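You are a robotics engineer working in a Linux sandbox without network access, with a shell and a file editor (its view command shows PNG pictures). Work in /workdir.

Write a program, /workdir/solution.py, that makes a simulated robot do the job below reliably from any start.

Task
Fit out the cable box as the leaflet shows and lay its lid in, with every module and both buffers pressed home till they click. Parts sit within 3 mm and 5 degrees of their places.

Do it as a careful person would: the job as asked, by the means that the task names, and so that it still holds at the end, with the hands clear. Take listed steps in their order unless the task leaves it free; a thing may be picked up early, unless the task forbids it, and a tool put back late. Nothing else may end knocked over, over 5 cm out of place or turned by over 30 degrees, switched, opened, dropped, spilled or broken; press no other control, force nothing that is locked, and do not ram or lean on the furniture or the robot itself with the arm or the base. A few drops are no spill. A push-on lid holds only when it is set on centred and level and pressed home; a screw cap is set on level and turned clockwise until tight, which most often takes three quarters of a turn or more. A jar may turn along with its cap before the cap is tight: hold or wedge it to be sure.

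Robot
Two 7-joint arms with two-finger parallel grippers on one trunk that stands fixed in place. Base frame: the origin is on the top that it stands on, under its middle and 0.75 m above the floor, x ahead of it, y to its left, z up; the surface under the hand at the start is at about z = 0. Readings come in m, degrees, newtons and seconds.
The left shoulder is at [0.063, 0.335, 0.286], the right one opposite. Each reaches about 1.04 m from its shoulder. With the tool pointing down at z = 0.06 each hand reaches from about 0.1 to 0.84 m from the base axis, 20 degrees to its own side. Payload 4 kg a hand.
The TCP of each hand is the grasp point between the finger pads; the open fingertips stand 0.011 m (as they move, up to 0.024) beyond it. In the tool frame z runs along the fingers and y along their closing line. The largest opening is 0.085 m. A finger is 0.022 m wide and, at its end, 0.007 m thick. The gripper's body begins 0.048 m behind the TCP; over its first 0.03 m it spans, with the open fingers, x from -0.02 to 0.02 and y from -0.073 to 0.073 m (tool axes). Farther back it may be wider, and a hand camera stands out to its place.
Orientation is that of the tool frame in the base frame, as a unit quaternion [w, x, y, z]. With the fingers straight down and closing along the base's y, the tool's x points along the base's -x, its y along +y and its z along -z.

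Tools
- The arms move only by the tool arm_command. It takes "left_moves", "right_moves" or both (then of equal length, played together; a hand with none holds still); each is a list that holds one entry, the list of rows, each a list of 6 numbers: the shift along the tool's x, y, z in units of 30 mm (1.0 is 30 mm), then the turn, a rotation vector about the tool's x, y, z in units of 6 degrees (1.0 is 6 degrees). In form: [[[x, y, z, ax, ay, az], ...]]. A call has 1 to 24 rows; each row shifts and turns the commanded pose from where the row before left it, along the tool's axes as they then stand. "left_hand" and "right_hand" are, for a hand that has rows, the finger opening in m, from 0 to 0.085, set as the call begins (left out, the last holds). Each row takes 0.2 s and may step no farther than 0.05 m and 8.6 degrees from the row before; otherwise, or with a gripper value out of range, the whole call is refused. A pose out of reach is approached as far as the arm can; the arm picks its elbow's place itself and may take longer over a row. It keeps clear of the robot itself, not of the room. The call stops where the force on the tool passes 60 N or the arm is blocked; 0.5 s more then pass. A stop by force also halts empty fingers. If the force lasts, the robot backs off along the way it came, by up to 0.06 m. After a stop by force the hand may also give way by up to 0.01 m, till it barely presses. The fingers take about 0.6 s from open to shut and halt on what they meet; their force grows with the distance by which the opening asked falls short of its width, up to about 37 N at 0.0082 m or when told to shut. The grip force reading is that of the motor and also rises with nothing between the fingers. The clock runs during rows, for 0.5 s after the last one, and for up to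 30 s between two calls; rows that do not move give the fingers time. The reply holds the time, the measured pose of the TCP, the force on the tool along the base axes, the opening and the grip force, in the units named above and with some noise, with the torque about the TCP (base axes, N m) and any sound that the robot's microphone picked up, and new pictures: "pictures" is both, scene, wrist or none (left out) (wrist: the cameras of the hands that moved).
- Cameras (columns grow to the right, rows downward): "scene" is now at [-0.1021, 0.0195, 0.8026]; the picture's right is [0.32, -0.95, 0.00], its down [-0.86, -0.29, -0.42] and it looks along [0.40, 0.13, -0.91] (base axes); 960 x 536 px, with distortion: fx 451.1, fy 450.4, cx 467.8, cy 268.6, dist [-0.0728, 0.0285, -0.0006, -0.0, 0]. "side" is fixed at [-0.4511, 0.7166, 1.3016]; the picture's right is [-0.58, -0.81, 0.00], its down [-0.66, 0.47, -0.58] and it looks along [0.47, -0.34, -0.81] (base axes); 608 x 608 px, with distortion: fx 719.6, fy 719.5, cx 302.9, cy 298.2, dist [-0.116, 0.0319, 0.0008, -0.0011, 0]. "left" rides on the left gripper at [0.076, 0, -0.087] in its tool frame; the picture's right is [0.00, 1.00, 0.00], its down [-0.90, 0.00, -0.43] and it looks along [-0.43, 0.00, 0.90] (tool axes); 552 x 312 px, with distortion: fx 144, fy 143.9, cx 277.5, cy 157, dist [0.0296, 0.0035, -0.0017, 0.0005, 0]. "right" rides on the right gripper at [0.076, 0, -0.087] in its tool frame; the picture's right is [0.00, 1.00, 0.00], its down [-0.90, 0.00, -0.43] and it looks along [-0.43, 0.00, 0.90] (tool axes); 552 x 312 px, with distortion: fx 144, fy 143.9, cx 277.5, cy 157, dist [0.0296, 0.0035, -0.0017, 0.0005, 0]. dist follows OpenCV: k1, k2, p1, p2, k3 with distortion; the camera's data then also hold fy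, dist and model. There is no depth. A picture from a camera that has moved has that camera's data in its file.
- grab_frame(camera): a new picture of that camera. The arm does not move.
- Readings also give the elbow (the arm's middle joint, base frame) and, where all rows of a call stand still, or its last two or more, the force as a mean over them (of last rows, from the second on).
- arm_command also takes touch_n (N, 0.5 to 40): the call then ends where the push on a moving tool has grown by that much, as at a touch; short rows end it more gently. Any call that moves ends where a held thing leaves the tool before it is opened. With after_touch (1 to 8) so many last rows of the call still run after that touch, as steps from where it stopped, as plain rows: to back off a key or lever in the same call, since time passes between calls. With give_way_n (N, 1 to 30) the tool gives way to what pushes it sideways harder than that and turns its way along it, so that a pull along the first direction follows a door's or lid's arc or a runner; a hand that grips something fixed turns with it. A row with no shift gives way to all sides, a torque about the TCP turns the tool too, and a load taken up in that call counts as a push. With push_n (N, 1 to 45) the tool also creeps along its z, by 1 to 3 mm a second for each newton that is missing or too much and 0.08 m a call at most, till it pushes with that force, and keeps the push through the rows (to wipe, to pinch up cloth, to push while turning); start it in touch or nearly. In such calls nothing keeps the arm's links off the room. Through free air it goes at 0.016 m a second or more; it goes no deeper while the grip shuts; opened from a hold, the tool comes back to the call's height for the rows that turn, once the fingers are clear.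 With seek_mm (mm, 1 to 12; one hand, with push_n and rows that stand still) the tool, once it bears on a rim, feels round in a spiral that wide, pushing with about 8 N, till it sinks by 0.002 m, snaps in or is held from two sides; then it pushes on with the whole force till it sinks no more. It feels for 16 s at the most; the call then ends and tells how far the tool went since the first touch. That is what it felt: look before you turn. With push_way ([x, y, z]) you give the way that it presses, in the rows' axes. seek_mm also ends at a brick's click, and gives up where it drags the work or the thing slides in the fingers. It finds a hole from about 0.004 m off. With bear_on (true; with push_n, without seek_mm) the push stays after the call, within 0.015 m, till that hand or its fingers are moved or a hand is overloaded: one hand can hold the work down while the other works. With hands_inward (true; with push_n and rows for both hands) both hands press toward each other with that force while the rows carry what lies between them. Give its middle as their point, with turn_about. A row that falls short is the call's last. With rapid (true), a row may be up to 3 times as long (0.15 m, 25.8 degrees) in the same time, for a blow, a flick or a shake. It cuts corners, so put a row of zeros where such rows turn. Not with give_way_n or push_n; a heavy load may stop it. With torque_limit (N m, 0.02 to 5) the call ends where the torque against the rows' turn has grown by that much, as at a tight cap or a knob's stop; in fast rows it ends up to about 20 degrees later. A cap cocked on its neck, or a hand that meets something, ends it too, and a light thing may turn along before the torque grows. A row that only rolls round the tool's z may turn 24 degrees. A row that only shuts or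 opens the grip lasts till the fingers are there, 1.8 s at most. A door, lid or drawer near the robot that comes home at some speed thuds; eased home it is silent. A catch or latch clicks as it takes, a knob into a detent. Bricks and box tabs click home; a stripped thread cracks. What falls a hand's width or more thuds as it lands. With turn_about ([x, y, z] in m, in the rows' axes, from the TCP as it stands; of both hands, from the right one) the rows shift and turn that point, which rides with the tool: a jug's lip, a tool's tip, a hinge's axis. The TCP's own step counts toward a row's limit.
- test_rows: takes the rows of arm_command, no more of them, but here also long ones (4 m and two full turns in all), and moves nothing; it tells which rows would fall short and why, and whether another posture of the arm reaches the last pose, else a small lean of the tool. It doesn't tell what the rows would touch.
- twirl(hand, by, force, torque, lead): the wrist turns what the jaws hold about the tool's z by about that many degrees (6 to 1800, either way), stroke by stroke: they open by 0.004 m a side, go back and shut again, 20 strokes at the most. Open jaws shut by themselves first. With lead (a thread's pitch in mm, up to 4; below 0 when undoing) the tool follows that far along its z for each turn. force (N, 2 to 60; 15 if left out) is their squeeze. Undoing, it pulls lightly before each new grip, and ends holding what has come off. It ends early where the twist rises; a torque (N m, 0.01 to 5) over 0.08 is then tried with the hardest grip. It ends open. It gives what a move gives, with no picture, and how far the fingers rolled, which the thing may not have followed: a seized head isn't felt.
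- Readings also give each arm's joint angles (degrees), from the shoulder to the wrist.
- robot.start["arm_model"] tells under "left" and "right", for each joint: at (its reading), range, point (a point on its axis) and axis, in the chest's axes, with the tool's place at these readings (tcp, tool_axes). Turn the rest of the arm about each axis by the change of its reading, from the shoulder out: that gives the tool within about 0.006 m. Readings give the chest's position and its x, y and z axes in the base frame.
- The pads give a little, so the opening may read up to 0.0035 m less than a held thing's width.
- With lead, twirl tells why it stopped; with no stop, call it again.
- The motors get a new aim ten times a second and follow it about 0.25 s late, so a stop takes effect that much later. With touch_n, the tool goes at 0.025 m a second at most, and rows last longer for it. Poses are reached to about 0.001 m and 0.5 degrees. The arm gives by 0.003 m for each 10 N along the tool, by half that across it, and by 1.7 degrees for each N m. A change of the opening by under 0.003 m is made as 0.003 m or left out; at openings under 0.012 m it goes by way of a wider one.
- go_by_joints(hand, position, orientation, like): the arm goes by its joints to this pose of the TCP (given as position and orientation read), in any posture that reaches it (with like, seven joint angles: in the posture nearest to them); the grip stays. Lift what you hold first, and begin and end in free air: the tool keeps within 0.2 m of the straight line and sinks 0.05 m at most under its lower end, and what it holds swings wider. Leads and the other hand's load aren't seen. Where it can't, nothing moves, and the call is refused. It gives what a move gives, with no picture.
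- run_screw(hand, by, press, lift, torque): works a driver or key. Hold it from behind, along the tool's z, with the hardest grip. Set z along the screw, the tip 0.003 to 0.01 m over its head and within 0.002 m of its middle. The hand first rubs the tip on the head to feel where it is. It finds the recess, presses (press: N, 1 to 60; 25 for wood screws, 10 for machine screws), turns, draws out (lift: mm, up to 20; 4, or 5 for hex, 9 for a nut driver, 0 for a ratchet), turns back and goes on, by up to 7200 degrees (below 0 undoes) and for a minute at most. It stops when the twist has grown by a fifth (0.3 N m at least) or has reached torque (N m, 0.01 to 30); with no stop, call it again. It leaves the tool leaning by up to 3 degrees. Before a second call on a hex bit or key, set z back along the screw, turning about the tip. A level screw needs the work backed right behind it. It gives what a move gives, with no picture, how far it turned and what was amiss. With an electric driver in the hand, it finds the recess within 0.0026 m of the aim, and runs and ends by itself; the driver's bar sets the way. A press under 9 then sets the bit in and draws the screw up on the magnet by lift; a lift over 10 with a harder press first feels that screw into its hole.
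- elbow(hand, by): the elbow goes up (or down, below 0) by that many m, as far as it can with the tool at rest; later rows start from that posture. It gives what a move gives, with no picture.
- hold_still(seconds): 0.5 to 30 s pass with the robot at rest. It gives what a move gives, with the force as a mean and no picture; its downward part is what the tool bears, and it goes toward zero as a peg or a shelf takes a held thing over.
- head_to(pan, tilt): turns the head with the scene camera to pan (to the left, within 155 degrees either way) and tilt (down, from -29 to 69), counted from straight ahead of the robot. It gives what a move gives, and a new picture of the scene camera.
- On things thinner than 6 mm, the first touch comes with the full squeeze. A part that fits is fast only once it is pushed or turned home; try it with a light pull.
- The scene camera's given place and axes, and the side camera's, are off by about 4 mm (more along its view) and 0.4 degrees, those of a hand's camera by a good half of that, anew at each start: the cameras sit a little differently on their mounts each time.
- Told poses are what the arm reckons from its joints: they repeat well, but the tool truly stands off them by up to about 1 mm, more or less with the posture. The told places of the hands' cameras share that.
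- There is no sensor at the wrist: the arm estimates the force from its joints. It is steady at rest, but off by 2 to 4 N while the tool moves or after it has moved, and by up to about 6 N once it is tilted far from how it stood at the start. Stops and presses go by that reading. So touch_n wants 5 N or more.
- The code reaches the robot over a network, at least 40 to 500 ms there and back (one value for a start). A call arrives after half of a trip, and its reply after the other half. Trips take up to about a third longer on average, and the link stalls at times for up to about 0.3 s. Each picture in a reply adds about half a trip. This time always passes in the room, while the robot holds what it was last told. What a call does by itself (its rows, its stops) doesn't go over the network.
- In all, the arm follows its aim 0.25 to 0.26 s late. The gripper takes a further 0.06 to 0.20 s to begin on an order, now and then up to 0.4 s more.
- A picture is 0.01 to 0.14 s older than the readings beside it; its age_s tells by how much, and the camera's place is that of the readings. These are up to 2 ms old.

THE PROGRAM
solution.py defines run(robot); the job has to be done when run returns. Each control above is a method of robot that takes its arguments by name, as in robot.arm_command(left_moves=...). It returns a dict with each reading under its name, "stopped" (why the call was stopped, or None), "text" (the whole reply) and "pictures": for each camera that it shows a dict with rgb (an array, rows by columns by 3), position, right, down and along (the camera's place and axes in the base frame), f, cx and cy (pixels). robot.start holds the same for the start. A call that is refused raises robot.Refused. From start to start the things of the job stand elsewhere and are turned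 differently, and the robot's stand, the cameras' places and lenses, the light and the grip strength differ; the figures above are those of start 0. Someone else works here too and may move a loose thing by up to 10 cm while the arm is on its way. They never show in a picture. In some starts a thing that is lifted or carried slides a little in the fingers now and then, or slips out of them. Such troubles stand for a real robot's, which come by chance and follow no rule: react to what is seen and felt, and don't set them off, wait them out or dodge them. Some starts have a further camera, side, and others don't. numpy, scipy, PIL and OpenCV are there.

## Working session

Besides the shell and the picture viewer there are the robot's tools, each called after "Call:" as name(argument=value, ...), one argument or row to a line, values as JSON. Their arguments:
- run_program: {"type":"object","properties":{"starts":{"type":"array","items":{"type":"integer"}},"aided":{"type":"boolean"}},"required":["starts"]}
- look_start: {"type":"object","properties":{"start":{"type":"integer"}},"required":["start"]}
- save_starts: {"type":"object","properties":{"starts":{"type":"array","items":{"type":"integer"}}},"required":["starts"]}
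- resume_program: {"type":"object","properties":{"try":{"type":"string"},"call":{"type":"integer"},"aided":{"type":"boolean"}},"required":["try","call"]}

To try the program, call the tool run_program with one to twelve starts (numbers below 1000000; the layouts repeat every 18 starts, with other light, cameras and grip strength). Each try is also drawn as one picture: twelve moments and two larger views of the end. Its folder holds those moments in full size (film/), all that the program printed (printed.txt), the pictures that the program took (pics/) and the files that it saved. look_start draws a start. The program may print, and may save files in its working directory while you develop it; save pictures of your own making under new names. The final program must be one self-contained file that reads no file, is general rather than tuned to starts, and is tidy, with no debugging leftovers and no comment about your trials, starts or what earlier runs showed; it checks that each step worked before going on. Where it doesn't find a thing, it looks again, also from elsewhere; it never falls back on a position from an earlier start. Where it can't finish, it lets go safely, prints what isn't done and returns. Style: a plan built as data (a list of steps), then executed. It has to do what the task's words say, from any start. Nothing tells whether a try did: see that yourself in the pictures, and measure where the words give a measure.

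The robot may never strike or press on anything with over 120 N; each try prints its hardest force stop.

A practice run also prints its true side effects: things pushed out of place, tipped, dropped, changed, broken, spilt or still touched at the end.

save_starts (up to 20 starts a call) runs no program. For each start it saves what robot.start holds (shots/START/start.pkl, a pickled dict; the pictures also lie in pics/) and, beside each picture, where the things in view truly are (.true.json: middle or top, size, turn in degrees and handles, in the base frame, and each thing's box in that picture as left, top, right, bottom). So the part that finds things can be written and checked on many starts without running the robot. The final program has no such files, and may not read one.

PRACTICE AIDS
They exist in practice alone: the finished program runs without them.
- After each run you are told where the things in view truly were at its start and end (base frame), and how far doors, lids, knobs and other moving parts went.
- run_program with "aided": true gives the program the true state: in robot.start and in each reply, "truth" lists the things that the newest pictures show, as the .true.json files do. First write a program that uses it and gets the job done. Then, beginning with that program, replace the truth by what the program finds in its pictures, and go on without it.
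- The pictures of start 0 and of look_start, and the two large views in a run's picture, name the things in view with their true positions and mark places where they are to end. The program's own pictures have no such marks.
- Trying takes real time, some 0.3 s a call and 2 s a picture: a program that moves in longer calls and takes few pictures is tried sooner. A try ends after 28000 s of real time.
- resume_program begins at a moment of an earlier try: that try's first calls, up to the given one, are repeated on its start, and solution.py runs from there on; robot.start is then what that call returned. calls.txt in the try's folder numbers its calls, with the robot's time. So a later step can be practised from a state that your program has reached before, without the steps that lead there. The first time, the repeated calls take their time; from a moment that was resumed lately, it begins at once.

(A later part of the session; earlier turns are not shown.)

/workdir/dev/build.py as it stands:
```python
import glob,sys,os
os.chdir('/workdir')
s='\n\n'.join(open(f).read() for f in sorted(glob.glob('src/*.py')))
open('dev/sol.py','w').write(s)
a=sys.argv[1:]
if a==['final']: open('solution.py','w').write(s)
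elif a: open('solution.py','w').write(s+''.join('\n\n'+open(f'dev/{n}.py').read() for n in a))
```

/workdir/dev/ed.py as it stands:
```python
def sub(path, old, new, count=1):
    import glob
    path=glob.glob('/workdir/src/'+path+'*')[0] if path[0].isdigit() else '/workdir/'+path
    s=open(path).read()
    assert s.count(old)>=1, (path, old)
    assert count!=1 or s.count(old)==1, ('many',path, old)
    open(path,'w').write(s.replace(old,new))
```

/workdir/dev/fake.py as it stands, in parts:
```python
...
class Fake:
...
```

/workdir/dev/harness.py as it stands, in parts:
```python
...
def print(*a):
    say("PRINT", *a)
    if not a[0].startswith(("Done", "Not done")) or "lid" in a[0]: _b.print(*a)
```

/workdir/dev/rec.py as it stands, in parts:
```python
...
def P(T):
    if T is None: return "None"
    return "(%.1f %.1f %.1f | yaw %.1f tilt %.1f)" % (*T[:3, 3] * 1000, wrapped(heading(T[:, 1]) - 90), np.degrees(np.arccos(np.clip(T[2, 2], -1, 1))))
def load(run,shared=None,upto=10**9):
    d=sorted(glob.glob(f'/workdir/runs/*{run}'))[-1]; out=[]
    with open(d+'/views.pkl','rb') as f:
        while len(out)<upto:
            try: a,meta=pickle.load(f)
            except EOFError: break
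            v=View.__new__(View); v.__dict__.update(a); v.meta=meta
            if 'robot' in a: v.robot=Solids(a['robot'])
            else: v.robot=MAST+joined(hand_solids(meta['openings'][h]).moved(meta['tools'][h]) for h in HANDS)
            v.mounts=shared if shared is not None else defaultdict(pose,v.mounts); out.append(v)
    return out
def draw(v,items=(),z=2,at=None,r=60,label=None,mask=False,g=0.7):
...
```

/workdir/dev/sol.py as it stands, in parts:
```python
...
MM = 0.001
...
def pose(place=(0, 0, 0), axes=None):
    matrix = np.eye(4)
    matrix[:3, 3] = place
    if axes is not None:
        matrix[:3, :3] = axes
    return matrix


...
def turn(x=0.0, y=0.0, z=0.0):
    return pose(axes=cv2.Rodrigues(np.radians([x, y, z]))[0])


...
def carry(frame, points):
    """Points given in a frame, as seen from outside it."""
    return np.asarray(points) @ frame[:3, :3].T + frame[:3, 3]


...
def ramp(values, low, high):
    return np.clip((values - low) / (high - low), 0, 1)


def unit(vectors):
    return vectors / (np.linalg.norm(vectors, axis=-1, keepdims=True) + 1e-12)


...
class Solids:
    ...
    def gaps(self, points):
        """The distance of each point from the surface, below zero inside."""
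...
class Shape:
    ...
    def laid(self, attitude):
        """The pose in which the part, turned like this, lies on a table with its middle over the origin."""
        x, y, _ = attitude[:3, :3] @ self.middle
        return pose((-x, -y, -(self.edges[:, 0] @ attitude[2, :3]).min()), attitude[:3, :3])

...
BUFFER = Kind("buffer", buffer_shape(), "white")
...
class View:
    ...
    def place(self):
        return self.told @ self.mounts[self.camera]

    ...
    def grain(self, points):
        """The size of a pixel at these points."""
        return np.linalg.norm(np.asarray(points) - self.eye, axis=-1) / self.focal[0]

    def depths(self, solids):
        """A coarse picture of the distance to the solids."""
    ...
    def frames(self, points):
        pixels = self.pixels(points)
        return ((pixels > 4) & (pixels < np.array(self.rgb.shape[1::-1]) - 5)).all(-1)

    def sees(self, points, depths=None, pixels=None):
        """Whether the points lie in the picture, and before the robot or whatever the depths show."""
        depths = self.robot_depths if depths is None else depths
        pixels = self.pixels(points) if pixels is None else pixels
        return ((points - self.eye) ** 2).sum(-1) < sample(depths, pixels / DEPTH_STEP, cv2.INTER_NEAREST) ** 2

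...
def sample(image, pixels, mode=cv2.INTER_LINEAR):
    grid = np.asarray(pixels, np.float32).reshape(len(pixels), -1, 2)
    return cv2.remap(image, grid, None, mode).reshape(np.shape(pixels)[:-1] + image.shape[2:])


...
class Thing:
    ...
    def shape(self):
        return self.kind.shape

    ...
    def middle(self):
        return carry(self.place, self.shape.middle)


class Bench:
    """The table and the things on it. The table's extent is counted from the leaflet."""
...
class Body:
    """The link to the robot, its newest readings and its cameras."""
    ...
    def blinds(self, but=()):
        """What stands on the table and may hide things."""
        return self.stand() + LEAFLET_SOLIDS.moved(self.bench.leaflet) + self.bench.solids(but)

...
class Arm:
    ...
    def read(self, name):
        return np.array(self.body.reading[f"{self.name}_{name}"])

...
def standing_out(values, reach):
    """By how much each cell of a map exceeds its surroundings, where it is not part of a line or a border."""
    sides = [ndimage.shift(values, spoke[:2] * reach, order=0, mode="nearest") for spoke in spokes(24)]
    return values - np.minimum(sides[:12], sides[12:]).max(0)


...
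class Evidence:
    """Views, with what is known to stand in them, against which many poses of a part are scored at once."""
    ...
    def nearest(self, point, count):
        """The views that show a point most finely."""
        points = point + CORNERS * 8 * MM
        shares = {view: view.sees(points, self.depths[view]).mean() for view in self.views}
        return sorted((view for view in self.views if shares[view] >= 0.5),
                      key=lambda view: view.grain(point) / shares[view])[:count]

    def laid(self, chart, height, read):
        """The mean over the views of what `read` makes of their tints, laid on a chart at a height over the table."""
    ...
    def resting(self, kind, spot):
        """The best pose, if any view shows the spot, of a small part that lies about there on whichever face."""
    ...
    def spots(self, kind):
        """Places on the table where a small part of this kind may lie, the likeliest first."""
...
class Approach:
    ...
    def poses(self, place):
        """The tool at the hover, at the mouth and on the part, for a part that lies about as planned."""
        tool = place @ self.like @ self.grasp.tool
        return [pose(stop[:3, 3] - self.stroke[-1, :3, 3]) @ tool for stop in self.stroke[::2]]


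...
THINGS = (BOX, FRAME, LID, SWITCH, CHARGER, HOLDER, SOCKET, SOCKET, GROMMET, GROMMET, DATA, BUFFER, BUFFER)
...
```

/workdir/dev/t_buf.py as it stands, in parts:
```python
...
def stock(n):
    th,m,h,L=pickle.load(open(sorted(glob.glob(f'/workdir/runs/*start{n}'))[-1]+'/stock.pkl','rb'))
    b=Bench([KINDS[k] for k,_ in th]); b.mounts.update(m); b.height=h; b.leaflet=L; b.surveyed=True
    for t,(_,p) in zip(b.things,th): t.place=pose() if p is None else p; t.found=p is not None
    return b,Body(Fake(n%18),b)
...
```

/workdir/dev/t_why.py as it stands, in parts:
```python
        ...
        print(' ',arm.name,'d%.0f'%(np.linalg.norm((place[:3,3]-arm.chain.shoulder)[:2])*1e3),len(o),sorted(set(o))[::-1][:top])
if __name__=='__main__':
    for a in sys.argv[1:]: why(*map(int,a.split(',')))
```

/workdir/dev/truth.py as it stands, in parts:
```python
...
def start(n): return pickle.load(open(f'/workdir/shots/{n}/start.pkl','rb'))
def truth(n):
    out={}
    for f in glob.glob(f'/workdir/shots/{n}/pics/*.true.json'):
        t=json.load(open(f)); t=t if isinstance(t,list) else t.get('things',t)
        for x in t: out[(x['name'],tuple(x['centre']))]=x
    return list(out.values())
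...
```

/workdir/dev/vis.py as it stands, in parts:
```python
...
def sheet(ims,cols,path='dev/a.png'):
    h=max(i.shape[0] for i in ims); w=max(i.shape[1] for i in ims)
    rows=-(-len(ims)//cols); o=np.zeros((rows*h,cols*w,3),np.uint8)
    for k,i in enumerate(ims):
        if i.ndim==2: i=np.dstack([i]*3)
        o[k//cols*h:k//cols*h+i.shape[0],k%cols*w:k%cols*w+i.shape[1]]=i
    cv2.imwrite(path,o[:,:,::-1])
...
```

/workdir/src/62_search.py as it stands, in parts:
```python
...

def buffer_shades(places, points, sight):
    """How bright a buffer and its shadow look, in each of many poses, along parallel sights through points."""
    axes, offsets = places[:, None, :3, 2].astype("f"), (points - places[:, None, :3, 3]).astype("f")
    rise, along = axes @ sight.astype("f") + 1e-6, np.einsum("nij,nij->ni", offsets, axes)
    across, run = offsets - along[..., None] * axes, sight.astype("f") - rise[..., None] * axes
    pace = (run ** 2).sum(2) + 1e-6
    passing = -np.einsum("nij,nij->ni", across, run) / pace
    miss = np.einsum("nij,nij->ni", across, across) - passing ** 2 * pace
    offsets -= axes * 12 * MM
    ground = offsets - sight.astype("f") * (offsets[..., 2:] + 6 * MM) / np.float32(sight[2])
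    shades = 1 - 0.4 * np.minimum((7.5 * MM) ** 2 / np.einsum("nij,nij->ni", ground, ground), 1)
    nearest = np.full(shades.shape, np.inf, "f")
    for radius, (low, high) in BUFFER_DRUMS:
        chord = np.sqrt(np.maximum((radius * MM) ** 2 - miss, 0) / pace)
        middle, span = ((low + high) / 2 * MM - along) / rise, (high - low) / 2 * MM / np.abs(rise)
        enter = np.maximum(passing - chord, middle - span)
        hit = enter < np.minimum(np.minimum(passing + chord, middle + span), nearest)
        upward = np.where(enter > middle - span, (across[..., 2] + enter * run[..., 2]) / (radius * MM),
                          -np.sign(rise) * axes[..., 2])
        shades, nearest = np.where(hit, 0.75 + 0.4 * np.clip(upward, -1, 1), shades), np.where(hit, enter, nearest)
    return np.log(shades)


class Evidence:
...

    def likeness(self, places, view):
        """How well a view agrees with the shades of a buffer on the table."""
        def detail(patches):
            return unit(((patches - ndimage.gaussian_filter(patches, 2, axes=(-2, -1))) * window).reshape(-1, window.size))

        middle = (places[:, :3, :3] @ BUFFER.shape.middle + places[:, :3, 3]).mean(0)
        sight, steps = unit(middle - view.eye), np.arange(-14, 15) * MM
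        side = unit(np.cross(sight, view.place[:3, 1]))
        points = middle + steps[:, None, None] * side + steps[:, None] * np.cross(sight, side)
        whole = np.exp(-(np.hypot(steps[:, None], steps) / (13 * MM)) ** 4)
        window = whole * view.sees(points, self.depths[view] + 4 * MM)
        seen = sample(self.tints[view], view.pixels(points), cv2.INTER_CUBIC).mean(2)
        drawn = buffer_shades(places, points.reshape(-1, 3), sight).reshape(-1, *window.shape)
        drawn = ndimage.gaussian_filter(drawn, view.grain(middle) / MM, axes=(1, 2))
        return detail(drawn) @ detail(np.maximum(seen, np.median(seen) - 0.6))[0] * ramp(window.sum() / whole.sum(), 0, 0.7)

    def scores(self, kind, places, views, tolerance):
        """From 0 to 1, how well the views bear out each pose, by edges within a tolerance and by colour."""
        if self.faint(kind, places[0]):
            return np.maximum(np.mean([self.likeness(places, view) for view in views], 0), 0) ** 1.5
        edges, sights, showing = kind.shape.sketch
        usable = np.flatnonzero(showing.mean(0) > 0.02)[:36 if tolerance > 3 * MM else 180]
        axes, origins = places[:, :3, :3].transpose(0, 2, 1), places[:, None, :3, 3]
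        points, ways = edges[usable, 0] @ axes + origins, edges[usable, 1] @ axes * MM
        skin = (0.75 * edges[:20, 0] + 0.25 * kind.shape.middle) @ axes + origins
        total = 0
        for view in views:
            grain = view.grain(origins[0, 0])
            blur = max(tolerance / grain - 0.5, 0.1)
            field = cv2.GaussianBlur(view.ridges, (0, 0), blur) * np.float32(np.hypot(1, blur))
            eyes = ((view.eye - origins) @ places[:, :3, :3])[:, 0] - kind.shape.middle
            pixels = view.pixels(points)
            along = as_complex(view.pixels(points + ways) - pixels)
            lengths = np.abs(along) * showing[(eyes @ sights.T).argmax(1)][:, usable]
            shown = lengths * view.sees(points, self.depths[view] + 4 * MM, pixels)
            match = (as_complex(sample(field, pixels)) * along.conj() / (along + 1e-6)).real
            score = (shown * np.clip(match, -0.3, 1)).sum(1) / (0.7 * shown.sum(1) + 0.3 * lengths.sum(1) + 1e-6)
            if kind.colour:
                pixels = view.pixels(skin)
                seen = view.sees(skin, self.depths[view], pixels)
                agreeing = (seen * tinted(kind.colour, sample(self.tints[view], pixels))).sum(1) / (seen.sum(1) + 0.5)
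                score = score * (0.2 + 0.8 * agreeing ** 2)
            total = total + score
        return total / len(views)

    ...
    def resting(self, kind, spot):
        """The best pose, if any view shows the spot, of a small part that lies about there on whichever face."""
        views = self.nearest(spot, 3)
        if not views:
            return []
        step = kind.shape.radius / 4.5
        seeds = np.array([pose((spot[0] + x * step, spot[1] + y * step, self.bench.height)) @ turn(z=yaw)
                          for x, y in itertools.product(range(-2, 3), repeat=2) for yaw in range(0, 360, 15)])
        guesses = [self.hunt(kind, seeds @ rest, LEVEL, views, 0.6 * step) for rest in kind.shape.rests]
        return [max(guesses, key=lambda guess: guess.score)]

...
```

```bash
cd /workdir && sed -n '942,1900p' runs/018_start30/log.txt | grep -n -E "^( note|PRINT| move)" | cut -c1-120 | head -50
```

```text
29: note buffer (526.2 -201.8 -0.8 | yaw -219.6 tilt 90.0) sup 0.18 shown 0 score 0.18 REJECTED
37: note buffer (124.4 -303.5 -0.8 | yaw 74.5 tilt 90.0) sup 0.14 shown 0 score 0.13 REJECTED
45: note buffer (511.0 -17.9 -0.8 | yaw -153.2 tilt 90.0) sup 0.25 shown 0 score 0.24 REJECTED
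56: note buffer (233.7 318.1 -0.8 | yaw 71.5 tilt 90.0) sup 0.19 shown 0 score 0.18 REJECTED
117: note buffer (-28.2 -54.0 -0.8 | yaw -55.1 tilt 90.0) sup 0.25 shown 0 score 0.25 REJECTED
133: note buffer (190.8 462.1 -0.8 | yaw -115.5 tilt 90.0) sup 0.17 shown 0 score 0.17 REJECTED
143: note buffer (506.2 -182.1 -0.8 | yaw -46.1 tilt 90.0) sup 0.15 shown 0 score 0.15 REJECTED
150: note buffer (574.3 -250.9 -0.8 | yaw 11.1 tilt 90.0) sup 0.11 shown 0 score 0.10 REJECTED
216: note buffer (195.6 450.8 -0.8 | yaw -268.9 tilt 90.0) sup 0.18 shown 0 score 0.17 REJECTED
229: note buffer (219.6 406.8 -0.8 | yaw -176.6 tilt 90.0) sup 0.15 shown 0 score 0.11 REJECTED
250: note buffer (-33.5 -52.9 -0.8 | yaw -33.9 tilt 90.0) sup 0.23 shown 0 score 0.22 REJECTED
259: note buffer (515.3 -186.1 -0.8 | yaw -205.7 tilt 90.0) sup 0.18 shown 0 score 0.18 REJECTED
260:PRINT While trying to click a buffer into the left hole: the buffer is not to be found.
298: note buffer (237.6 341.0 -0.8 | yaw -12.9 tilt 90.0) sup 0.21 shown 0 score 0.20 REJECTED
307: note buffer (487.5 -20.9 -0.8 | yaw -44.1 tilt 90.0) sup 0.35 shown 0 score 0.33 REJECTED
314: note buffer (528.5 -201.0 -0.8 | yaw -208.8 tilt 90.0) sup 0.12 shown 0 score 0.11 REJECTED
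322: note buffer (69.1 -8.4 -0.8 | yaw -265.8 tilt 90.0) sup 0.28 shown 0 score 0.27 REJECTED
393: note buffer (206.2 401.7 -0.8 | yaw 41.2 tilt 90.0) sup 0.15 shown 0 score 0.14 REJECTED
402: note buffer (-92.6 28.6 -0.8 | yaw 65.5 tilt 90.0) sup 0.14 shown 0 score 0.09 REJECTED
411: note buffer (511.9 -183.2 -0.8 | yaw -71.8 tilt 90.0) sup 0.20 shown 0 score 0.19 REJECTED
418: note buffer (521.1 -182.8 -0.8 | yaw -237.6 tilt 90.0) sup 0.20 shown 0 score 0.20 REJECTED
471: note buffer (-31.1 -62.8 -0.8 | yaw -128.1 tilt 90.0) sup 0.71 shown 0 score 0.69 ok
480: note buffer (-31.4 -63.3 -0.8 | yaw -124.3 tilt 90.0) sup 0.52 shown 0 score 0.51 ok
481: move buffer right SEAT take 4.1 (-49.0 -89.0 15.5 | yaw -124.3 tilt 60.0) op32 give 2.8 (272.9 -368.3 67.0 | yaw -9
489: note buffer (-31.5 -63.7 -0.8 | yaw -122.4 tilt 90.0) sup 0.82 shown 0 score 0.81 ok
505: note buffer (274.8 -354.6 97.3 | yaw 82.4 tilt 1.1) sup 0.79 shown 16 score 0.00 ok
507: note frame (352.4 -278.4 35.8 | yaw 37.3 tilt 0.0) sup 0.87 shown 342 score 0.00 ok
511: note buffer (270.4 -385.4 47.9 | yaw 82.4 tilt 0.2) sup 0.71 shown 16 score 0.00 ok
513: note frame (352.5 -279.6 35.8 | yaw 37.1 tilt 0.0) sup 0.84 shown 359 score 0.00 ok
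529: note frame (352.2 -277.8 35.8 | yaw 37.5 tilt 0.0) sup 0.87 shown 603 score 0.00 ok
530: note buffer (268.6 -385.5 36.9 | yaw 66.4 tilt 7.4) sup 0.81 shown 51 score 0.46 ok
548: note frame (351.6 -277.9 35.8 | yaw 37.7 tilt 0.0) sup 0.77 shown 688 score 0.00 ok
549: note buffer (268.5 -384.4 36.9 | yaw 41.9 tilt 7.4) sup 0.78 shown 48 score 0.38 ok
571: note frame (352.8 -278.2 35.8 | yaw 37.8 tilt 0.0) sup 0.72 shown 828 score 0.00 ok
572: note buffer (270.2 -385.5 36.9 | yaw 42.1 tilt 7.4) sup 0.68 shown 37 score 0.48 ok
574: move buffer left SEAT take 1.8 (270.7 -370.3 68.6 | yaw -77.5 tilt 28.0) op20 give 1.9 (269.4 -369.4 67.0 | yaw -82
580: note buffer (270.3 -384.8 36.9 | yaw 42.1 tilt 7.4) sup 0.79 shown 16 score 0.00 ok
591: note buffer (267.4 -356.0 99.5 | yaw -261.9 tilt 0.1) sup 0.53 shown 16 score 0.00 ok
593: note frame (353.6 -277.3 35.8 | yaw 37.7 tilt 0.0) sup 0.80 shown 386 score 0.00 ok
597: note buffer (272.3 -384.5 41.6 | yaw -262.5 tilt 0.1) sup 0.49 shown 13 score 0.00 ok
599: note frame (353.9 -276.7 35.8 | yaw 37.8 tilt 0.0) sup 0.84 shown 401 score 0.00 ok
615: note frame (353.3 -278.1 35.8 | yaw 38.0 tilt 0.0) sup 0.71 shown 830 score 0.00 ok
616: note buffer (272.3 -386.1 35.8 | yaw 73.2 tilt 0.0) sup 0.63 shown 42 score 0.46 ok
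634: note frame (352.6 -277.7 35.8 | yaw 37.9 tilt 0.0) sup 0.63 shown 1086 score 0.00 ok
635: note buffer (271.5 -386.5 35.8 | yaw 70.4 tilt 0.0) sup 0.50 shown 47 score 0.43 ok
653: note frame (352.9 -278.9 35.8 | yaw 38.2 tilt 0.0) sup 0.63 shown 1113 score 0.00 ok
654: note buffer (272.8 -386.8 35.8 | yaw 68.6 tilt 0.0) sup 0.67 shown 46 score 0.52 ok
656:PRINT Done: click a buffer into the left hole.
686: note buffer (248.2 298.7 -0.8 | yaw 15.6 tilt 90.0) sup 0.13 shown 0 score 0.09 REJECTED
696: note buffer (514.6 -217.3 -0.8 | yaw -260.2 tilt 90.0) sup 0.19 shown 0 score 0.19 REJECTED
```

```bash
cd /workdir/dev && python build.py && cat > t_spot.py <<'E'
# t_spot.py run x,y [upto] : the survey views of a spot, and the rank of the spot among the buffer spots
from rec import *
import sys
run=sys.argv[1]; xy=np.array(eval(sys.argv[2]))/1000; n=int(sys.argv[3])
V=load(run,upto=n+1); m=V[-1].meta; mounts=V[-1].mounts; V=V[:n]
for v in V: v.mounts=mounts
b=Bench(THINGS); b.height=m['height']; b.leaflet=m['leaflet']
for t,(k,p,f) in zip(b.things,m['things']):
    if p is not None and k!='buffer': t.place,t.found=p,True
import fake,truth
body=Body(fake.Fake(truth.start(int(run.split('start')[1])%18)),b)
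p=np.array([*xy,b.height+.006]); ev=Evidence(b,V[len(body.reading['pictures']):],body.blinds())
ims=[draw(v,[],4,p,25,'%d %s %.1f %d'%(v.number,v.camera,v.grain(p)*1e3,v.sees(p[None],ev.depths[v])[0])) for v in ev.views if v.frames(p[None])[0]]
vis.sheet(ims,6,'a.png')
s=ev.spots(BUFFER); print(len(s),(s[:20,:2]*1000).round().tolist()); d=np.linalg.norm(s[:,:2]-xy,axis=1); print('rank',d.argmin(),d.min())
for g in ev.resting(BUFFER,p): print(P(g.place),g.score,[v.number for v in ev.nearest(p,3)])
E
cat fake.py; OMP_NUM_THREADS=1 python t_spot.py 018_start30 79,-245 18
```

```text
from rec import *; from truth import *
LP=pickle.load(open('/workdir/dev/leaflets.pkl','rb'))
class Fake:
    class Refused(Exception): pass
    def __init__(s,n): s.start=start(n); s.r={**s.start,'text':'','stopped':None}; s.n=0
    def go_by_joints(s,hand,position,orientation,like):
        s.r={**s.r,hand+'_position':position,hand+'_orientation':orientation,hand+'_joint angles':like}; s.n+=1; return s.r
    def grab_frame(s,camera): return {'text':'','stopped':None,'pictures':{camera:s.start['pictures'][camera]}}
    def test_rows(s,**k): return {'text':'ok'}
    def arm_command(s,**k):
        h='left' if 'left_moves' in k else 'right'
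        T=pose(s.r[h+'_position'],Rotation.from_quat(np.roll(s.r[h+'_orientation'],-1)).as_matrix()); stop=None
        for row in k[h+'_moves'][0]:
            N=T@shift(*np.array(row[:3])*.03)@turn(*np.array(row[3:])*6)
            if 'touch_n' in k and hand_solids(s.r[h+'_grip_width']).bottoms(N)<-0.009: stop='touch'; break
            T=N
        s.r={**s.r,h+'_position':T[:3,3],h+'_orientation':np.roll(Rotation.from_matrix(T[:3,:3]).as_quat(),1),h+'_grip_width':k.get(h+'_hand',s.r[h+'_grip_width'])}
        return {**s.r,'stopped':stop,'pictures':{'left':s.start['pictures']['left']}}Traceback (most recent call last):
  File "/workdir/dev/t_spot.py", line 11, in <module>
    body=Body(fake.Fake(truth.start(int(run.split('start')[1])%18)),b)
              ~~~~~~~~~^^^^^^^^^^^^^^^^^^^^^^^^^^^^^^^^^^^^^^^^^^^^
  File "/workdir/dev/fake.py", line 5, in __init__
    def __init__(s,n): s.start=start(n); s.r={**s.start,'text':'','stopped':None}; s.n=0
                               ~~~~~^^^
  File "/workdir/dev/truth.py", line 2, in start
    def start(n): return pickle.load(open(f'/workdir/shots/{n}/start.pkl','rb'))
                                     ~~~~^^^^^^^^^^^^^^^^^^^^^^^^^^^^^^^^^^^^^^
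OSError: [Errno 36] File name too long: "/workdir/shots/{'stopped': None, 'text': 't: 0.0\\nleft_position: [0.5434, -0.002, 0.3088]\\nleft_orientation: [0.0, 0.0, 1.0, 0.0]\\nleft_ft_force: [0.0, 0.0, 0.0]\\nleft_torque: [0.0, 0.0, 0.0]\\nleft_grip_width: 0.0851\\nleft_grip_force: 0.0\\nleft_joint angles: [27.4, 41.6, -18.2, 47.0, 12.0, 92.8, 139.4]\\nleft_elbow: [0.3089, 0.2071, 0.6021]\\nright_position: [0.372, -0.5613, 0.3204]\\nright_orientation: [0.0, 0.0, 1.0, 0.0]\\nright_ft_force: [0.0, 0.0, 0.0]\\nright_torque: [0.0, 0.0, 0.0]\\nright_grip_width: 0.0851\\nright_grip_force: 0.0\\nright_joint angles: [-18.7, 11.2, 22.4, 92.1, -4.3, 77.5, -138.4]\\nright_elbow: [0.1378, -0.3629, 0.6979]\\nchest position: [0.0001, -0.0, 0.2858]\\nchest axes: [[1.0, -0.0001, 0.0], [0.0001, 1.0, 0.0], [0.0, 0.0, 1.0]]', 't': 0.0, 'left_position': [0.5434, -0.002, 0.3088], 'left_orientation': [0.0, 0.0, 1.0, 0.0], 'left_ft_force': [0.0, 0.0, 0.0], 'left_torque': [0.0, 0.0, 0.0], 'left_grip_width': 0.0851, 'left_grip_force': 0.0, 'left_joint angles': [27.4, 41.6, -18.2, 47.0, 12.0, 92.8, 139.4], 'left_elbow': [0.3089, 0.2071, 0.6021], 'right_position': [0.372, -0.5613, 0.3204], 'right_orientation': [0.0, 0.0, 1.0, 0.0], 'right_ft_force': [0.0, 0.0, 0.0], 'right_torque': [0.0, 0.0, 0.0], 'right_grip_width': 0.0851, 'right_grip_force': 0.0, 'right_joint angles': [-18.7, 11.2, 22.4, 92.1, -4.3, 77.5, -138.4], 'right_elbow': [0.1378, -0.3629, 0.6979], 'chest position': [0.0001, -0.0, 0.2858], 'chest axes': [[1.0, -0.0001, 0.0], [0.0001, 1.0, 0.0], [0.0, 0.0, 1.0]], 'pictures': {'scene': {'position': array([ 0.8341, -0.8344,  0.6966]), 'right': array([0.7904, 0.6125, 0.    ]), 'down': array([ 0.4087, -0.5275, -0.7448]), 'along': array([-0.4562,  0.5887, -0.6673]), 'f': 503.0, 'cx': 467.8, 'cy':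 268.6, 'fy': 502.2, 'dist': array([-0.0728,  0.0285, -0.0006, -0.    ,  0.    ]), 'model': 'radial', 'age_s': 0.047, 'rgb': array([[[135, 139, 109],\n        [142, 147, 114],\n        [142, 150, 117],\n        ...,\n        [126, 132, 102],\n        [126, 129, 102],\n        [124, 128, 102]],\n\n       [[136, 140, 111],\n        [139, 146, 112],\n        [140, 145, 111],\n        ...,\n        [131, 136, 105],\n        [130, 135, 104],\n        [134, 137, 109]],\n\n       [[138, 144, 114],\n        [141, 148, 115],\n        [141, 146, 113],\n        ...,\n        [135, 140, 108],\n        [131, 136, 104],\n        [132, 137, 107]],\n\n       ...,\n\n       [[ 95,  95,  77],\n        [ 95,  99,  80],\n        [101, 100,  83],\n        ...,\n        [126, 133, 104],\n        [126, 130, 104],\n        [123, 128, 102]],\n\n       [[ 98, 100,  80],\n        [ 95,  96,  78],\n        [102, 101,  82],\n        ...,\n        [120, 128,  99],\n        [119, 125,  99],\n        [124, 128, 103]],\n\n       [[103, 104,  85],\n        [102, 101,  83],\n        [ 99,  97,  78],\n        ...,\n        [119, 127,  99],\n        [120, 129, 100],\n        [124, 130, 106]]], shape=(536, 960, 3), dtype=uint8)}, 'right': {'position': array([ 0.2962, -0.5614,  0.4064]), 'right': array([-1.2e-03,  1.0e+00,  2.0e-04]), 'down': array([0.9023, 0.001 , 0.431 ]), 'along': array([ 4.310e-01,  7.000e-04, -9.023e-01]), 'f': 144.0, 'cx': 277.5, 'cy': 157.0, 'fy': 143.9, 'dist': array([ 0.0296,  0.0035, -0.0017,  0.0005,  0.    ]), 'model': 'radial', 'age_s': 0.021, 'rgb': array([[[ 57,  53,  43],\n        [ 55,  51,  40],\n        [ 58,  55,  41],\n        ...,\n        [123, 114,  84],\n        [120, 112,  82],\n        [125, 115,  85]],\n\n       [[ 56,  54,  46],\n        [ 57,  54,  43],\n        [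 56,  54,  42],\n        ...,\n        [122, 110,  82],\n        [122, 113,  83],\n        [122, 111,  81]],\n\n       [[ 58,  58,  48],\n        [ 56,  55,  44],\n        [ 53,  51,  40],\n        ...,\n        [123, 113,  84],\n        [122, 114,  85],\n        [124, 113,  86]],\n\n       ...,\n\n       [[112, 100,  50],\n        [111,  96,  47],\n        [110,  96,  44],\n        ...,\n        [ 98, 102,  81],\n        [ 99, 104,  83],\n        [ 98, 103,  81]],\n\n       [[112,  99,  48],\n        [111,  95,  45],\n        [113,  97,  46],\n        ...,\n        [ 98, 102,  81],\n        [ 97, 103,  82],\n        [101, 107,  84]],\n\n       [[112,  98,  45],\n        [110,  95,  44],\n        [113,  97,  47],\n        ...,\n        [ 97, 101,  79],\n        [ 97, 101,  80],\n        [ 98, 104,  81]]], shape=(312, 552, 3), dtype=uint8)}, 'left': {'position': array([ 0.4675, -0.0018,  0.3942]), 'right': array([-9.e-04,  1.e+00,  4.e-04]), 'down': array([9.025e-01, 6.000e-04, 4.308e-01]), 'along': array([ 4.308e-01,  8.000e-04, -9.025e-01]), 'f': 144.0, 'cx': 277.5, 'cy': 157.0, 'fy': 143.9, 'dist': array([ 0.0296,  0.0035, -0.0017,  0.0005,  0.    ]), 'model': 'radial', 'age_s': 0.031, 'rgb': array([[[154, 140, 128],\n        [153, 137, 126],\n        [154, 137, 127],\n        ...,\n        [142, 136, 130],\n        [143, 138, 129],\n        [141, 136, 128]],\n\n       [[153, 138, 127],\n        [153, 137, 127],\n        [153, 137, 127],\n        ...,\n        [144, 137, 131],\n        [143, 137, 129],\n        [141, 137, 128]],\n\n       [[150, 136, 124],\n        [154, 138, 127],\n        [154, 137, 128],\n        ...,\n        [145, 139, 131],\n        [143, 140, 130],\n        [142, 139, 128]],\n\n       ...,\n\n       [[ 89,  84,  82],\n        [ 91,  88,  84],\n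        [ 93,  90,  86],\n        ...,\n        [108, 106,  91],\n        [107, 106,  90],\n        [106, 104,  89]],\n\n       [[ 91,  85,  83],\n        [ 90,  85,  83],\n        [ 94,  90,  86],\n        ...,\n        [105, 102,  87],\n        [104, 102,  87],\n        [104, 103,  89]],\n\n       [[ 90,  86,  82],\n        [ 92,  85,  82],\n        [ 89,  83,  81],\n        ...,\n        [104, 101,  88],\n        [104, 100,  87],\n        [103, 102,  89]]], shape=(312, 552, 3), dtype=uint8)}, 'side': {'position': array([-0.5597,  0.2314,  0.6966]), 'right': array([-0.3762, -0.9265,  0.    ]), 'down': array([-0.5896,  0.2394, -0.7714]), 'along': array([ 0.7147, -0.2902, -0.6364]), 'f': 575.5, 'cx': 302.9, 'cy': 298.2, 'fy': 575.3, 'dist': array([-0.116 ,  0.0319,  0.0008, -0.0011,  0.    ]), 'model': 'radial', 'age_s': 0.039, 'rgb': array([[[109, 114,  99],\n        [105, 111,  95],\n        [107, 111,  96],\n        ...,\n        [ 41,  40,  39],\n        [ 39,  42,  38],\n        [ 41,  45,  43]],\n\n       [[111, 116, 102],\n        [108, 111,  96],\n        [109, 112,  97],\n        ...,\n        [ 41,  38,  37],\n        [ 41,  40,  38],\n        [ 40,  42,  40]],\n\n       [[109, 110,  97],\n        [113, 112, 100],\n        [115, 117, 103],\n        ...,\n        [ 40,  37,  35],\n        [ 44,  38,  38],\n        [ 48,  45,  44]],\n\n       ...,\n\n       [[ 96, 102,  90],\n        [ 97, 100,  93],\n        [ 99, 102,  93],\n        ...,\n        [103, 100,  93],\n        [100, 100,  90],\n        [105, 107,  97]],\n\n       [[ 93,  97,  86],\n        [ 91,  95,  89],\n        [ 92,  96,  88],\n        ...,\n        [103,  98,  92],\n        [103,  99,  92],\n        [103, 107,  94]],\n\n       [[ 96,  98,  91],\n        [ 96,  98,  91],\n        [ 90,  93,  85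],\n        ...,\n        [101, 101,  92],\n        [103, 102,  93],\n        [102, 104,  93]]], shape=(608, 608, 3), dtype=uint8)}}, 'arm_model': {'left': {'at': [27.35, 41.59, -18.25, 47.05, 12.02, 92.76, 139.4], 'range': [[-175.0, 175.0], [-126.0, 126.0], [-175.0, 175.0], [2.0, 145.0], [-175.0, 175.0], [-117.0, 117.0], [-175.0, 175.0]], 'point': [[0.06, 0.33, -0.1283], [0.0625, 0.3348, 0.0], [0.1894, 0.2763, 0.1574], [0.3093, 0.2074, 0.3161], [0.4633, 0.0672, 0.3275], [0.5435, -0.0018, 0.3326], [0.5434, -0.002, 0.1651]], 'axis': [[0.0, 0.0, -1.0], [0.4595, 0.8882, 0.0], [0.5895, -0.305, 0.748], [0.6444, 0.7359, -0.2079], [0.7582, -0.6503, 0.0483], [0.651, 0.7591, 0.0001], [0.0002, -0.0001, -1.0]], 'slides': [False, False, False, False, False, False, False], 'tcp': [0.5434, -0.002, 0.0231], 'tool_axes': [[-1.0, 0.0002, -0.0002], [0.0002, 1.0, -0.0001], [0.0002, -0.0001, -1.0]]}, 'right': {'at': [-18.68, 11.23, 22.36, 92.08, -4.35, 77.52, -138.39], 'range': [[-175.0, 175.0], [-126.0, 126.0], [-175.0, 175.0], [2.0, 145.0], [-175.0, 175.0], [-117.0, 117.0], [-175.0, 175.0]], 'point': [[0.06, -0.33, -0.1283], [0.0583, -0.3351, 0.0], [0.095, -0.3542, 0.2064], [0.138, -0.3625, 0.4123], [0.2944, -0.4928, 0.3669], [0.3719, -0.5613, 0.344], [0.372, -0.5613, 0.1766]], 'axis': [[0.0, 0.0, 1.0], [0.3202, 0.9473, 0.0], [-0.1845, 0.0624, -0.9809], [0.6496, 0.7567, -0.0741], [-0.7304, 0.6481, 0.2156], [0.6637, 0.748, 0.0], [-0.0004, 0.0004, 1.0]], 'slides': [False, False, False, False, False, False, False], 'tcp': [0.3721, -0.5613, 0.0345], 'tool_axes': [[-1.0, -0.0005, -0.0004], [-0.0005, 1.0, -0.0004], [0.0004, -0.0004, -1.0]]}}}/start.pkl"
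```

```bash
cd /workdir/dev && sed -i 's/fake.Fake(truth.start(\(.*\)%18))/fake.Fake(\1%18)/' t_spot.py && OMP_NUM_THREADS=1 python t_spot.py 018_start30 79,-245 18 2>&1 | cut -c1-500 | tail
```

```text
22 [[124.0, -354.0], [469.0, -291.0], [52.0, -392.0], [126.0, -294.0], [146.0, -394.0], [-34.0, -56.0], [127.0, -383.0], [434.0, -286.0], [453.0, -186.0], [476.0, -162.0], [425.0, -163.0], [79.0, -261.0], [451.0, -131.0], [499.0, -272.0], [115.0, 267.0], [165.0, 35.0], [210.0, 406.0], [134.0, 83.0], [397.0, -425.0], [-191.0, 176.0]]
rank 11 0.015611790545391649
(78.3 -254.6 -0.8 | yaw 88.7 tilt 90.0) 0.6507767191069835 [4, 6, 5]
```

View /workdir/dev/a.png

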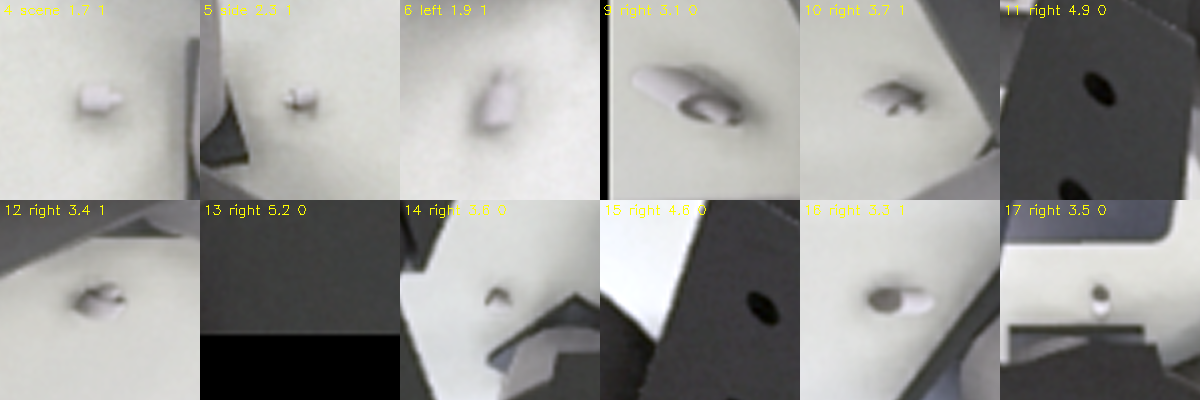

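```bash
cd /workdir/dev && cat > t_cue.py <<'E'
from rec import *
import sys,os,fake,re
cv2.setNumThreads(1)
def case(run):
    d=sorted(glob.glob(f'/workdir/runs/*{run}'))[-1]
    L=open(d+'/log.txt').read(); n=len(re.findall(r'^   view',L[:L.index(' note box')],re.M))
    things,mounts,h,leaf=pickle.load(open(d+'/stock.pkl','rb'))
    V=load(run,defaultdict(pose,mounts),n); b=Bench(THINGS); b.height=h; b.leaflet=leaf
    for t,(k,p) in zip(b.things,things):
        if p is not None and k!='buffer': t.place,t.found=p,True
    bufs=[carry(p,BUFFER.shape.middle)[:2] for k,p in things if k=='buffer' and p is not None]
    if run.endswith('start30'): bufs=[np.array([.078,-.2546]),np.array([-.0365,-.0713])]
    body=Body(fake.Fake(int(run.split('start')[1])%18),b)
    first=[v.camera for v in V].index('scene',1)
    return b,Evidence(b,V[first:],body.blinds()),bufs
RUNS=[d.split('/')[-2] for d in sorted(glob.glob('/workdir/runs/*/stock.pkl'))]
def spots(self,cue,height,post=lambda x:x,blur=4):
    chart,size=self.bench.chart(3*MM,0.01),BUFFER.shape.radius/(3*MM)
    points=chart.points(self.bench.height+height)
    cues=post(self.laid(chart,height,cue))*(self.blinds.gaps(points*(1,1,0)+(0,0,self.bench.height+.004))>.006)
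    blobs=standing_out(cv2.GaussianBlur(cues,(0,0),size/blur),1.2*size+3)
    peaks=(blobs==ndimage.maximum_filter(blobs,int(2*size)+3))&(blobs>0.03)
    o=np.argsort(-blobs[peaks]); return points[peaks][o],blobs[peaks][o]
K=lambda n:np.ones((n,n),np.uint8)
def top(t,s): g=t.mean(2); return ramp(g-cv2.morphologyEx(g,cv2.MORPH_OPEN,K(7)),.04,.3)
def both(t,s): g=t.mean(2); return ramp(cv2.morphologyEx(g,cv2.MORPH_CLOSE,K(7))-cv2.morphologyEx(g,cv2.MORPH_OPEN,K(7)),.04,.3)
def black(t,s): g=t.mean(2); return ramp(cv2.morphologyEx(g,cv2.MORPH_CLOSE,K(11))-cv2.morphologyEx(g,cv2.MORPH_OPEN,K(7)),.04,.25)
def blob(t,s): g=cv2.morphologyEx(t.mean(2),cv2.MORPH_OPEN,K(7)); return ramp(cv2.morphologyEx(g,cv2.MORPH_CLOSE,K(13))-g,.03,.2)
if __name__=='__main__':
  for run in RUNS:
    try: b,ev,bufs=case(run)
    except Exception as e: print(run,'skip',repr(e)[:80]); continue
    out=[]
    for cue,h in ((top,.0083),(both,.005),(black,.005),(blob,.004)):
        s,v=spots(ev,cue,h); o=[]
        for xy in bufs:
            d=np.linalg.norm(s[:,:2]-xy,axis=1); o.append('%2d/%2.0f/%.2f'%(d.argmin(),d.min()*1e3,v[d.argmin()]))
        out.append(' '.join(o))
    print(run,' | '.join(out),flush=True)
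E
OMP_NUM_THREADS=1 python t_cue.py 2>&1 | cut -c1-200
```

```text
013_start108 skip ValueError('substring not found')
013_start111 skip ValueError('substring not found')
013_start112 skip ValueError('substring not found')
013_start113 skip ValueError('substring not found')
015_start127 skip ValueError('substring not found')
015_start130 skip ValueError('substring not found')
015_start134 skip ValueError('substring not found')
015_start136 skip ValueError('substring not found')
015_start142 skip ValueError('substring not found')
017_start0  0/ 5/0.77  1/ 3/0.69 |  2/ 5/0.80 11/ 6/0.55 |  4/ 7/0.80  7/ 6/0.67 | 13/10/0.53  6/10/0.65
017_start2  2/ 4/0.58  3/ 2/0.57 |  6/ 7/0.68  3/10/0.72 |  4/ 7/0.75  3/10/0.76 | 11/ 7/0.65 25/10/0.52
018_start18  0/ 4/0.73  1/ 4/0.66 |  5/10/0.65  3/ 4/0.73 |  7/ 7/0.70  4/11/0.72 |  6/ 7/0.74 17/ 9/0.56
018_start20  1/ 2/0.68  3/ 3/0.65 |  2/ 6/0.68  3/ 5/0.65 |  6/ 2/0.71  4/ 5/0.76 | 26/ 8/0.45 11/ 8/0.58
018_start23  0/ 5/0.70  1/ 2/0.65 |  1/11/0.72  3/ 9/0.68 |  1/11/0.76  3/ 8/0.75 | 16/ 8/0.55 10/10/0.61
018_start24  1/ 1/0.43  2/ 5/0.43 |  5/10/0.58  4/ 4/0.62 |  8/ 9/0.66  6/ 4/0.71 | 17/10/0.60  3/ 4/0.78
018_start29  3/ 4/0.45  7/ 5/0.33 |  7/ 8/0.53  3/ 6/0.75 |  7/ 5/0.72  2/ 5/0.84 | 57/ 8/0.27  1/ 5/0.87
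018_start30 11/15/0.19  5/16/0.48 |  2/15/0.72  8/16/0.62 |  3/15/0.76  5/12/0.72 |  9/16/0.73  2/11/0.84
```

```bash
cd /workdir/dev && python - <<'E'
from ed import sub
sub('62','''def buffer_shades(places, points, sight):
    """How bright a buffer and its shadow look, in each of many poses, along parallel sights through points."""
    axes, offsets = places[:, None, :3, 2].astype("f"), (points - places[:, None, :3, 3]).astype("f")
''','''def buffer_shades(axes, points, sight):
    """How bright a buffer and its shadow look, for many ways of its axis, along sights past points round its middle."""
    axes = axes[:, None].astype("f")
    offsets = points.astype("f") + axes * 9 * MM
''')
s=open('../src/62_search.py').read()
a=s.index('    def likeness'); b=s.index('    def scores')
s=s[:a]+'''    def likeness(self, places, view):
        """How well a view agrees with the shades of a buffer on the table, in each of many poses."""
        def detail(patches):
            return (patches - ndimage.gaussian_filter(patches, 2, axes=(1, 2))).reshape(len(patches), -1)

        middles = places[:, :3, 3] + places[:, :3, :3] @ BUFFER.shape.middle
        middles, rows = np.unique(middles.round(5), axis=0, return_inverse=True)
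        axes, columns = np.unique(places[:, :3, 2].round(3), axis=0, return_inverse=True)
        sight, steps = unit(middles.mean(0) - view.eye), np.arange(-14, 15) * MM
        side = unit(np.cross(sight, view.place[:3, 1]))
        patch = steps[:, None, None] * side + steps[:, None] * np.cross(sight, side)
        points, whole = middles[:, None, None] + patch, np.exp(-(np.hypot(steps[:, None], steps) / (13 * MM)) ** 4)
        pixels = view.pixels(points)
        windows = (whole * view.sees(points, self.depths[view] + 4 * MM, pixels)).reshape(len(middles), -1)
        seen = sample(self.tints[view], pixels, cv2.INTER_CUBIC).mean(3)
        seen = unit(windows * detail(np.maximum(seen, np.median(seen) - 0.6)))
        drawn = buffer_shades(axes, patch.reshape(-1, 3), sight).reshape(-1, *whole.shape)
        drawn = detail(ndimage.gaussian_filter(drawn, view.grain(middles[0]) / MM, axes=(1, 2))).T
        matches = (seen * windows) @ drawn / np.sqrt(windows ** 2 @ drawn ** 2 + 1e-9)
        return matches[rows, columns] * ramp(windows.sum(1) / whole.sum(), 0, 0.7)[rows]

'''+s[b:]
open('../src/62_search.py','w').write(s)
sub('62','''        step = kind.shape.radius / 4.5
        seeds = np.array([pose((spot[0] + x * step, spot[1] + y * step, self.bench.height)) @ turn(z=yaw)
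                          for x, y in itertools.product(range(-2, 3), repeat=2) for yaw in range(0, 360, 15)])
''','''        step, reach = kind.shape.radius / 4.5, 6 if kind is BUFFER else 2
        seeds = np.array([pose((spot[0] + x * step, spot[1] + y * step, self.bench.height)) @ turn(z=yaw)
                          for x, y in itertools.product(range(-reach, reach + 1), repeat=2) for yaw in range(0, 360, 15)])
''')
E
python build.py; cat > t_cue2.py <<'E'
from t_cue import *
import time
def mix(t,s): return (top(t,s)+both(t,s))/2
for run in [r for r in RUNS if r>'016']:
    b,ev,bufs=case(run)
    if run.endswith('30'): bufs[0]=np.array([.0785,-.2456])
    s,v=spots(ev,mix,.007); t=time.time(); T=[];F=[]
    for i,p in enumerate(s[:20]):
        for g in ev.resting(BUFFER,p):
            m=carry(g.place,BUFFER.shape.middle)[:2]; d=min(np.linalg.norm(m-xy) for xy in bufs)
            if d<.015: T.append('%d:%.2f d%.0f off%.0f'%(i,g.score,d*1e3,np.linalg.norm(m-p[:2])*1e3))
            else: F.append(round(float(g.score),2))
    print(run,T,sorted(F)[::-1][:4],'%.1fs'%((time.time()-t)/20),flush=True)
E
OMP_NUM_THREADS=1 python t_cue2.py 2>&1 | cut -c1-200
```

```text
017_start0 ['0:0.67 d1 off5', '3:0.78 d0 off7'] [0.6, 0.51, 0.39, 0.36] 0.9s
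017_start2 ['2:0.87 d1 off5', '3:0.77 d0 off3'] [0.67, 0.32, 0.31, 0.3] 0.9s
018_start18 ['0:0.56 d0 off4', '1:0.60 d1 off6'] [0.46, 0.43, 0.41, 0.31] 0.8s
018_start20 ['2:0.78 d0 off2', '3:0.86 d1 off3'] [0.49, 0.45, 0.35, 0.35] 0.9s
018_start23 ['0:0.76 d1 off1', '1:0.85 d1 off2'] [0.46, 0.4, 0.34, 0.33] 0.8s
018_start24 ['0:0.72 d1 off4', '1:0.78 d1 off4'] [0.42, 0.31, 0.31, 0.28] 0.9s
018_start29 ['4:0.80 d0 off3', '10:0.75 d1 off3'] [0.36, 0.32, 0.31, 0.31] 0.9s
018_start30 ['3:0.66 d1 off15', '9:0.65 d0 off5'] [0.39, 0.38, 0.32, 0.31] 0.8s
```

```bash
cd /workdir/dev && cat > t_cue3.py <<'E'
from t_cue import *
def mix(t,s): return (top(t,s)+both(t,s))/2
ims=[]
for run in ['017_start0','017_start2','018_start20','018_start23']:
    b,ev,bufs=case(run)
    s,v=spots(ev,mix,.007)
    for i,p in enumerate(s[:20]):
        for g in ev.resting(BUFFER,p):
            m=carry(g.place,BUFFER.shape.middle); d=min(np.linalg.norm(m[:2]-xy) for xy in bufs)
            if d>.015 and g.score>.44:
                print(run,i,P(g.place),'%.2f'%g.score,'gap %.1f'%(ev.blinds.gaps(m[None])[0]*1e3))
                vs=ev.nearest(p,3); ims+=[draw(v,[(BUFFER.shape,g.place)],4,m,20) for v in (vs*3)[:3]]
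vis.sheet(ims,6,'a.png')
E
OMP_NUM_THREADS=1 python t_cue3.py 2>&1 | cut -c1-200
```

```text
017_start0 10 (653.9 -72.0 5.4 | yaw 76.1 tilt 90.0) 0.60 gap 24.1
017_start0 19 (422.1 186.7 5.4 | yaw 78.1 tilt 90.0) 0.51 gap 4.7
017_start2 9 (928.4 -402.3 6.0 | yaw -137.7 tilt 90.0) 0.67 gap 225.8
018_start20 16 (168.6 -20.1 17.1 | yaw 20.8 tilt 180.0) 0.49 gap -3.0
018_start20 18 (122.5 48.5 5.5 | yaw -122.9 tilt 90.0) 0.45 gap -5.3
018_start23 17 (254.5 62.4 -0.3 | yaw -57.9 tilt 90.0) 0.46 gap 11.9
```

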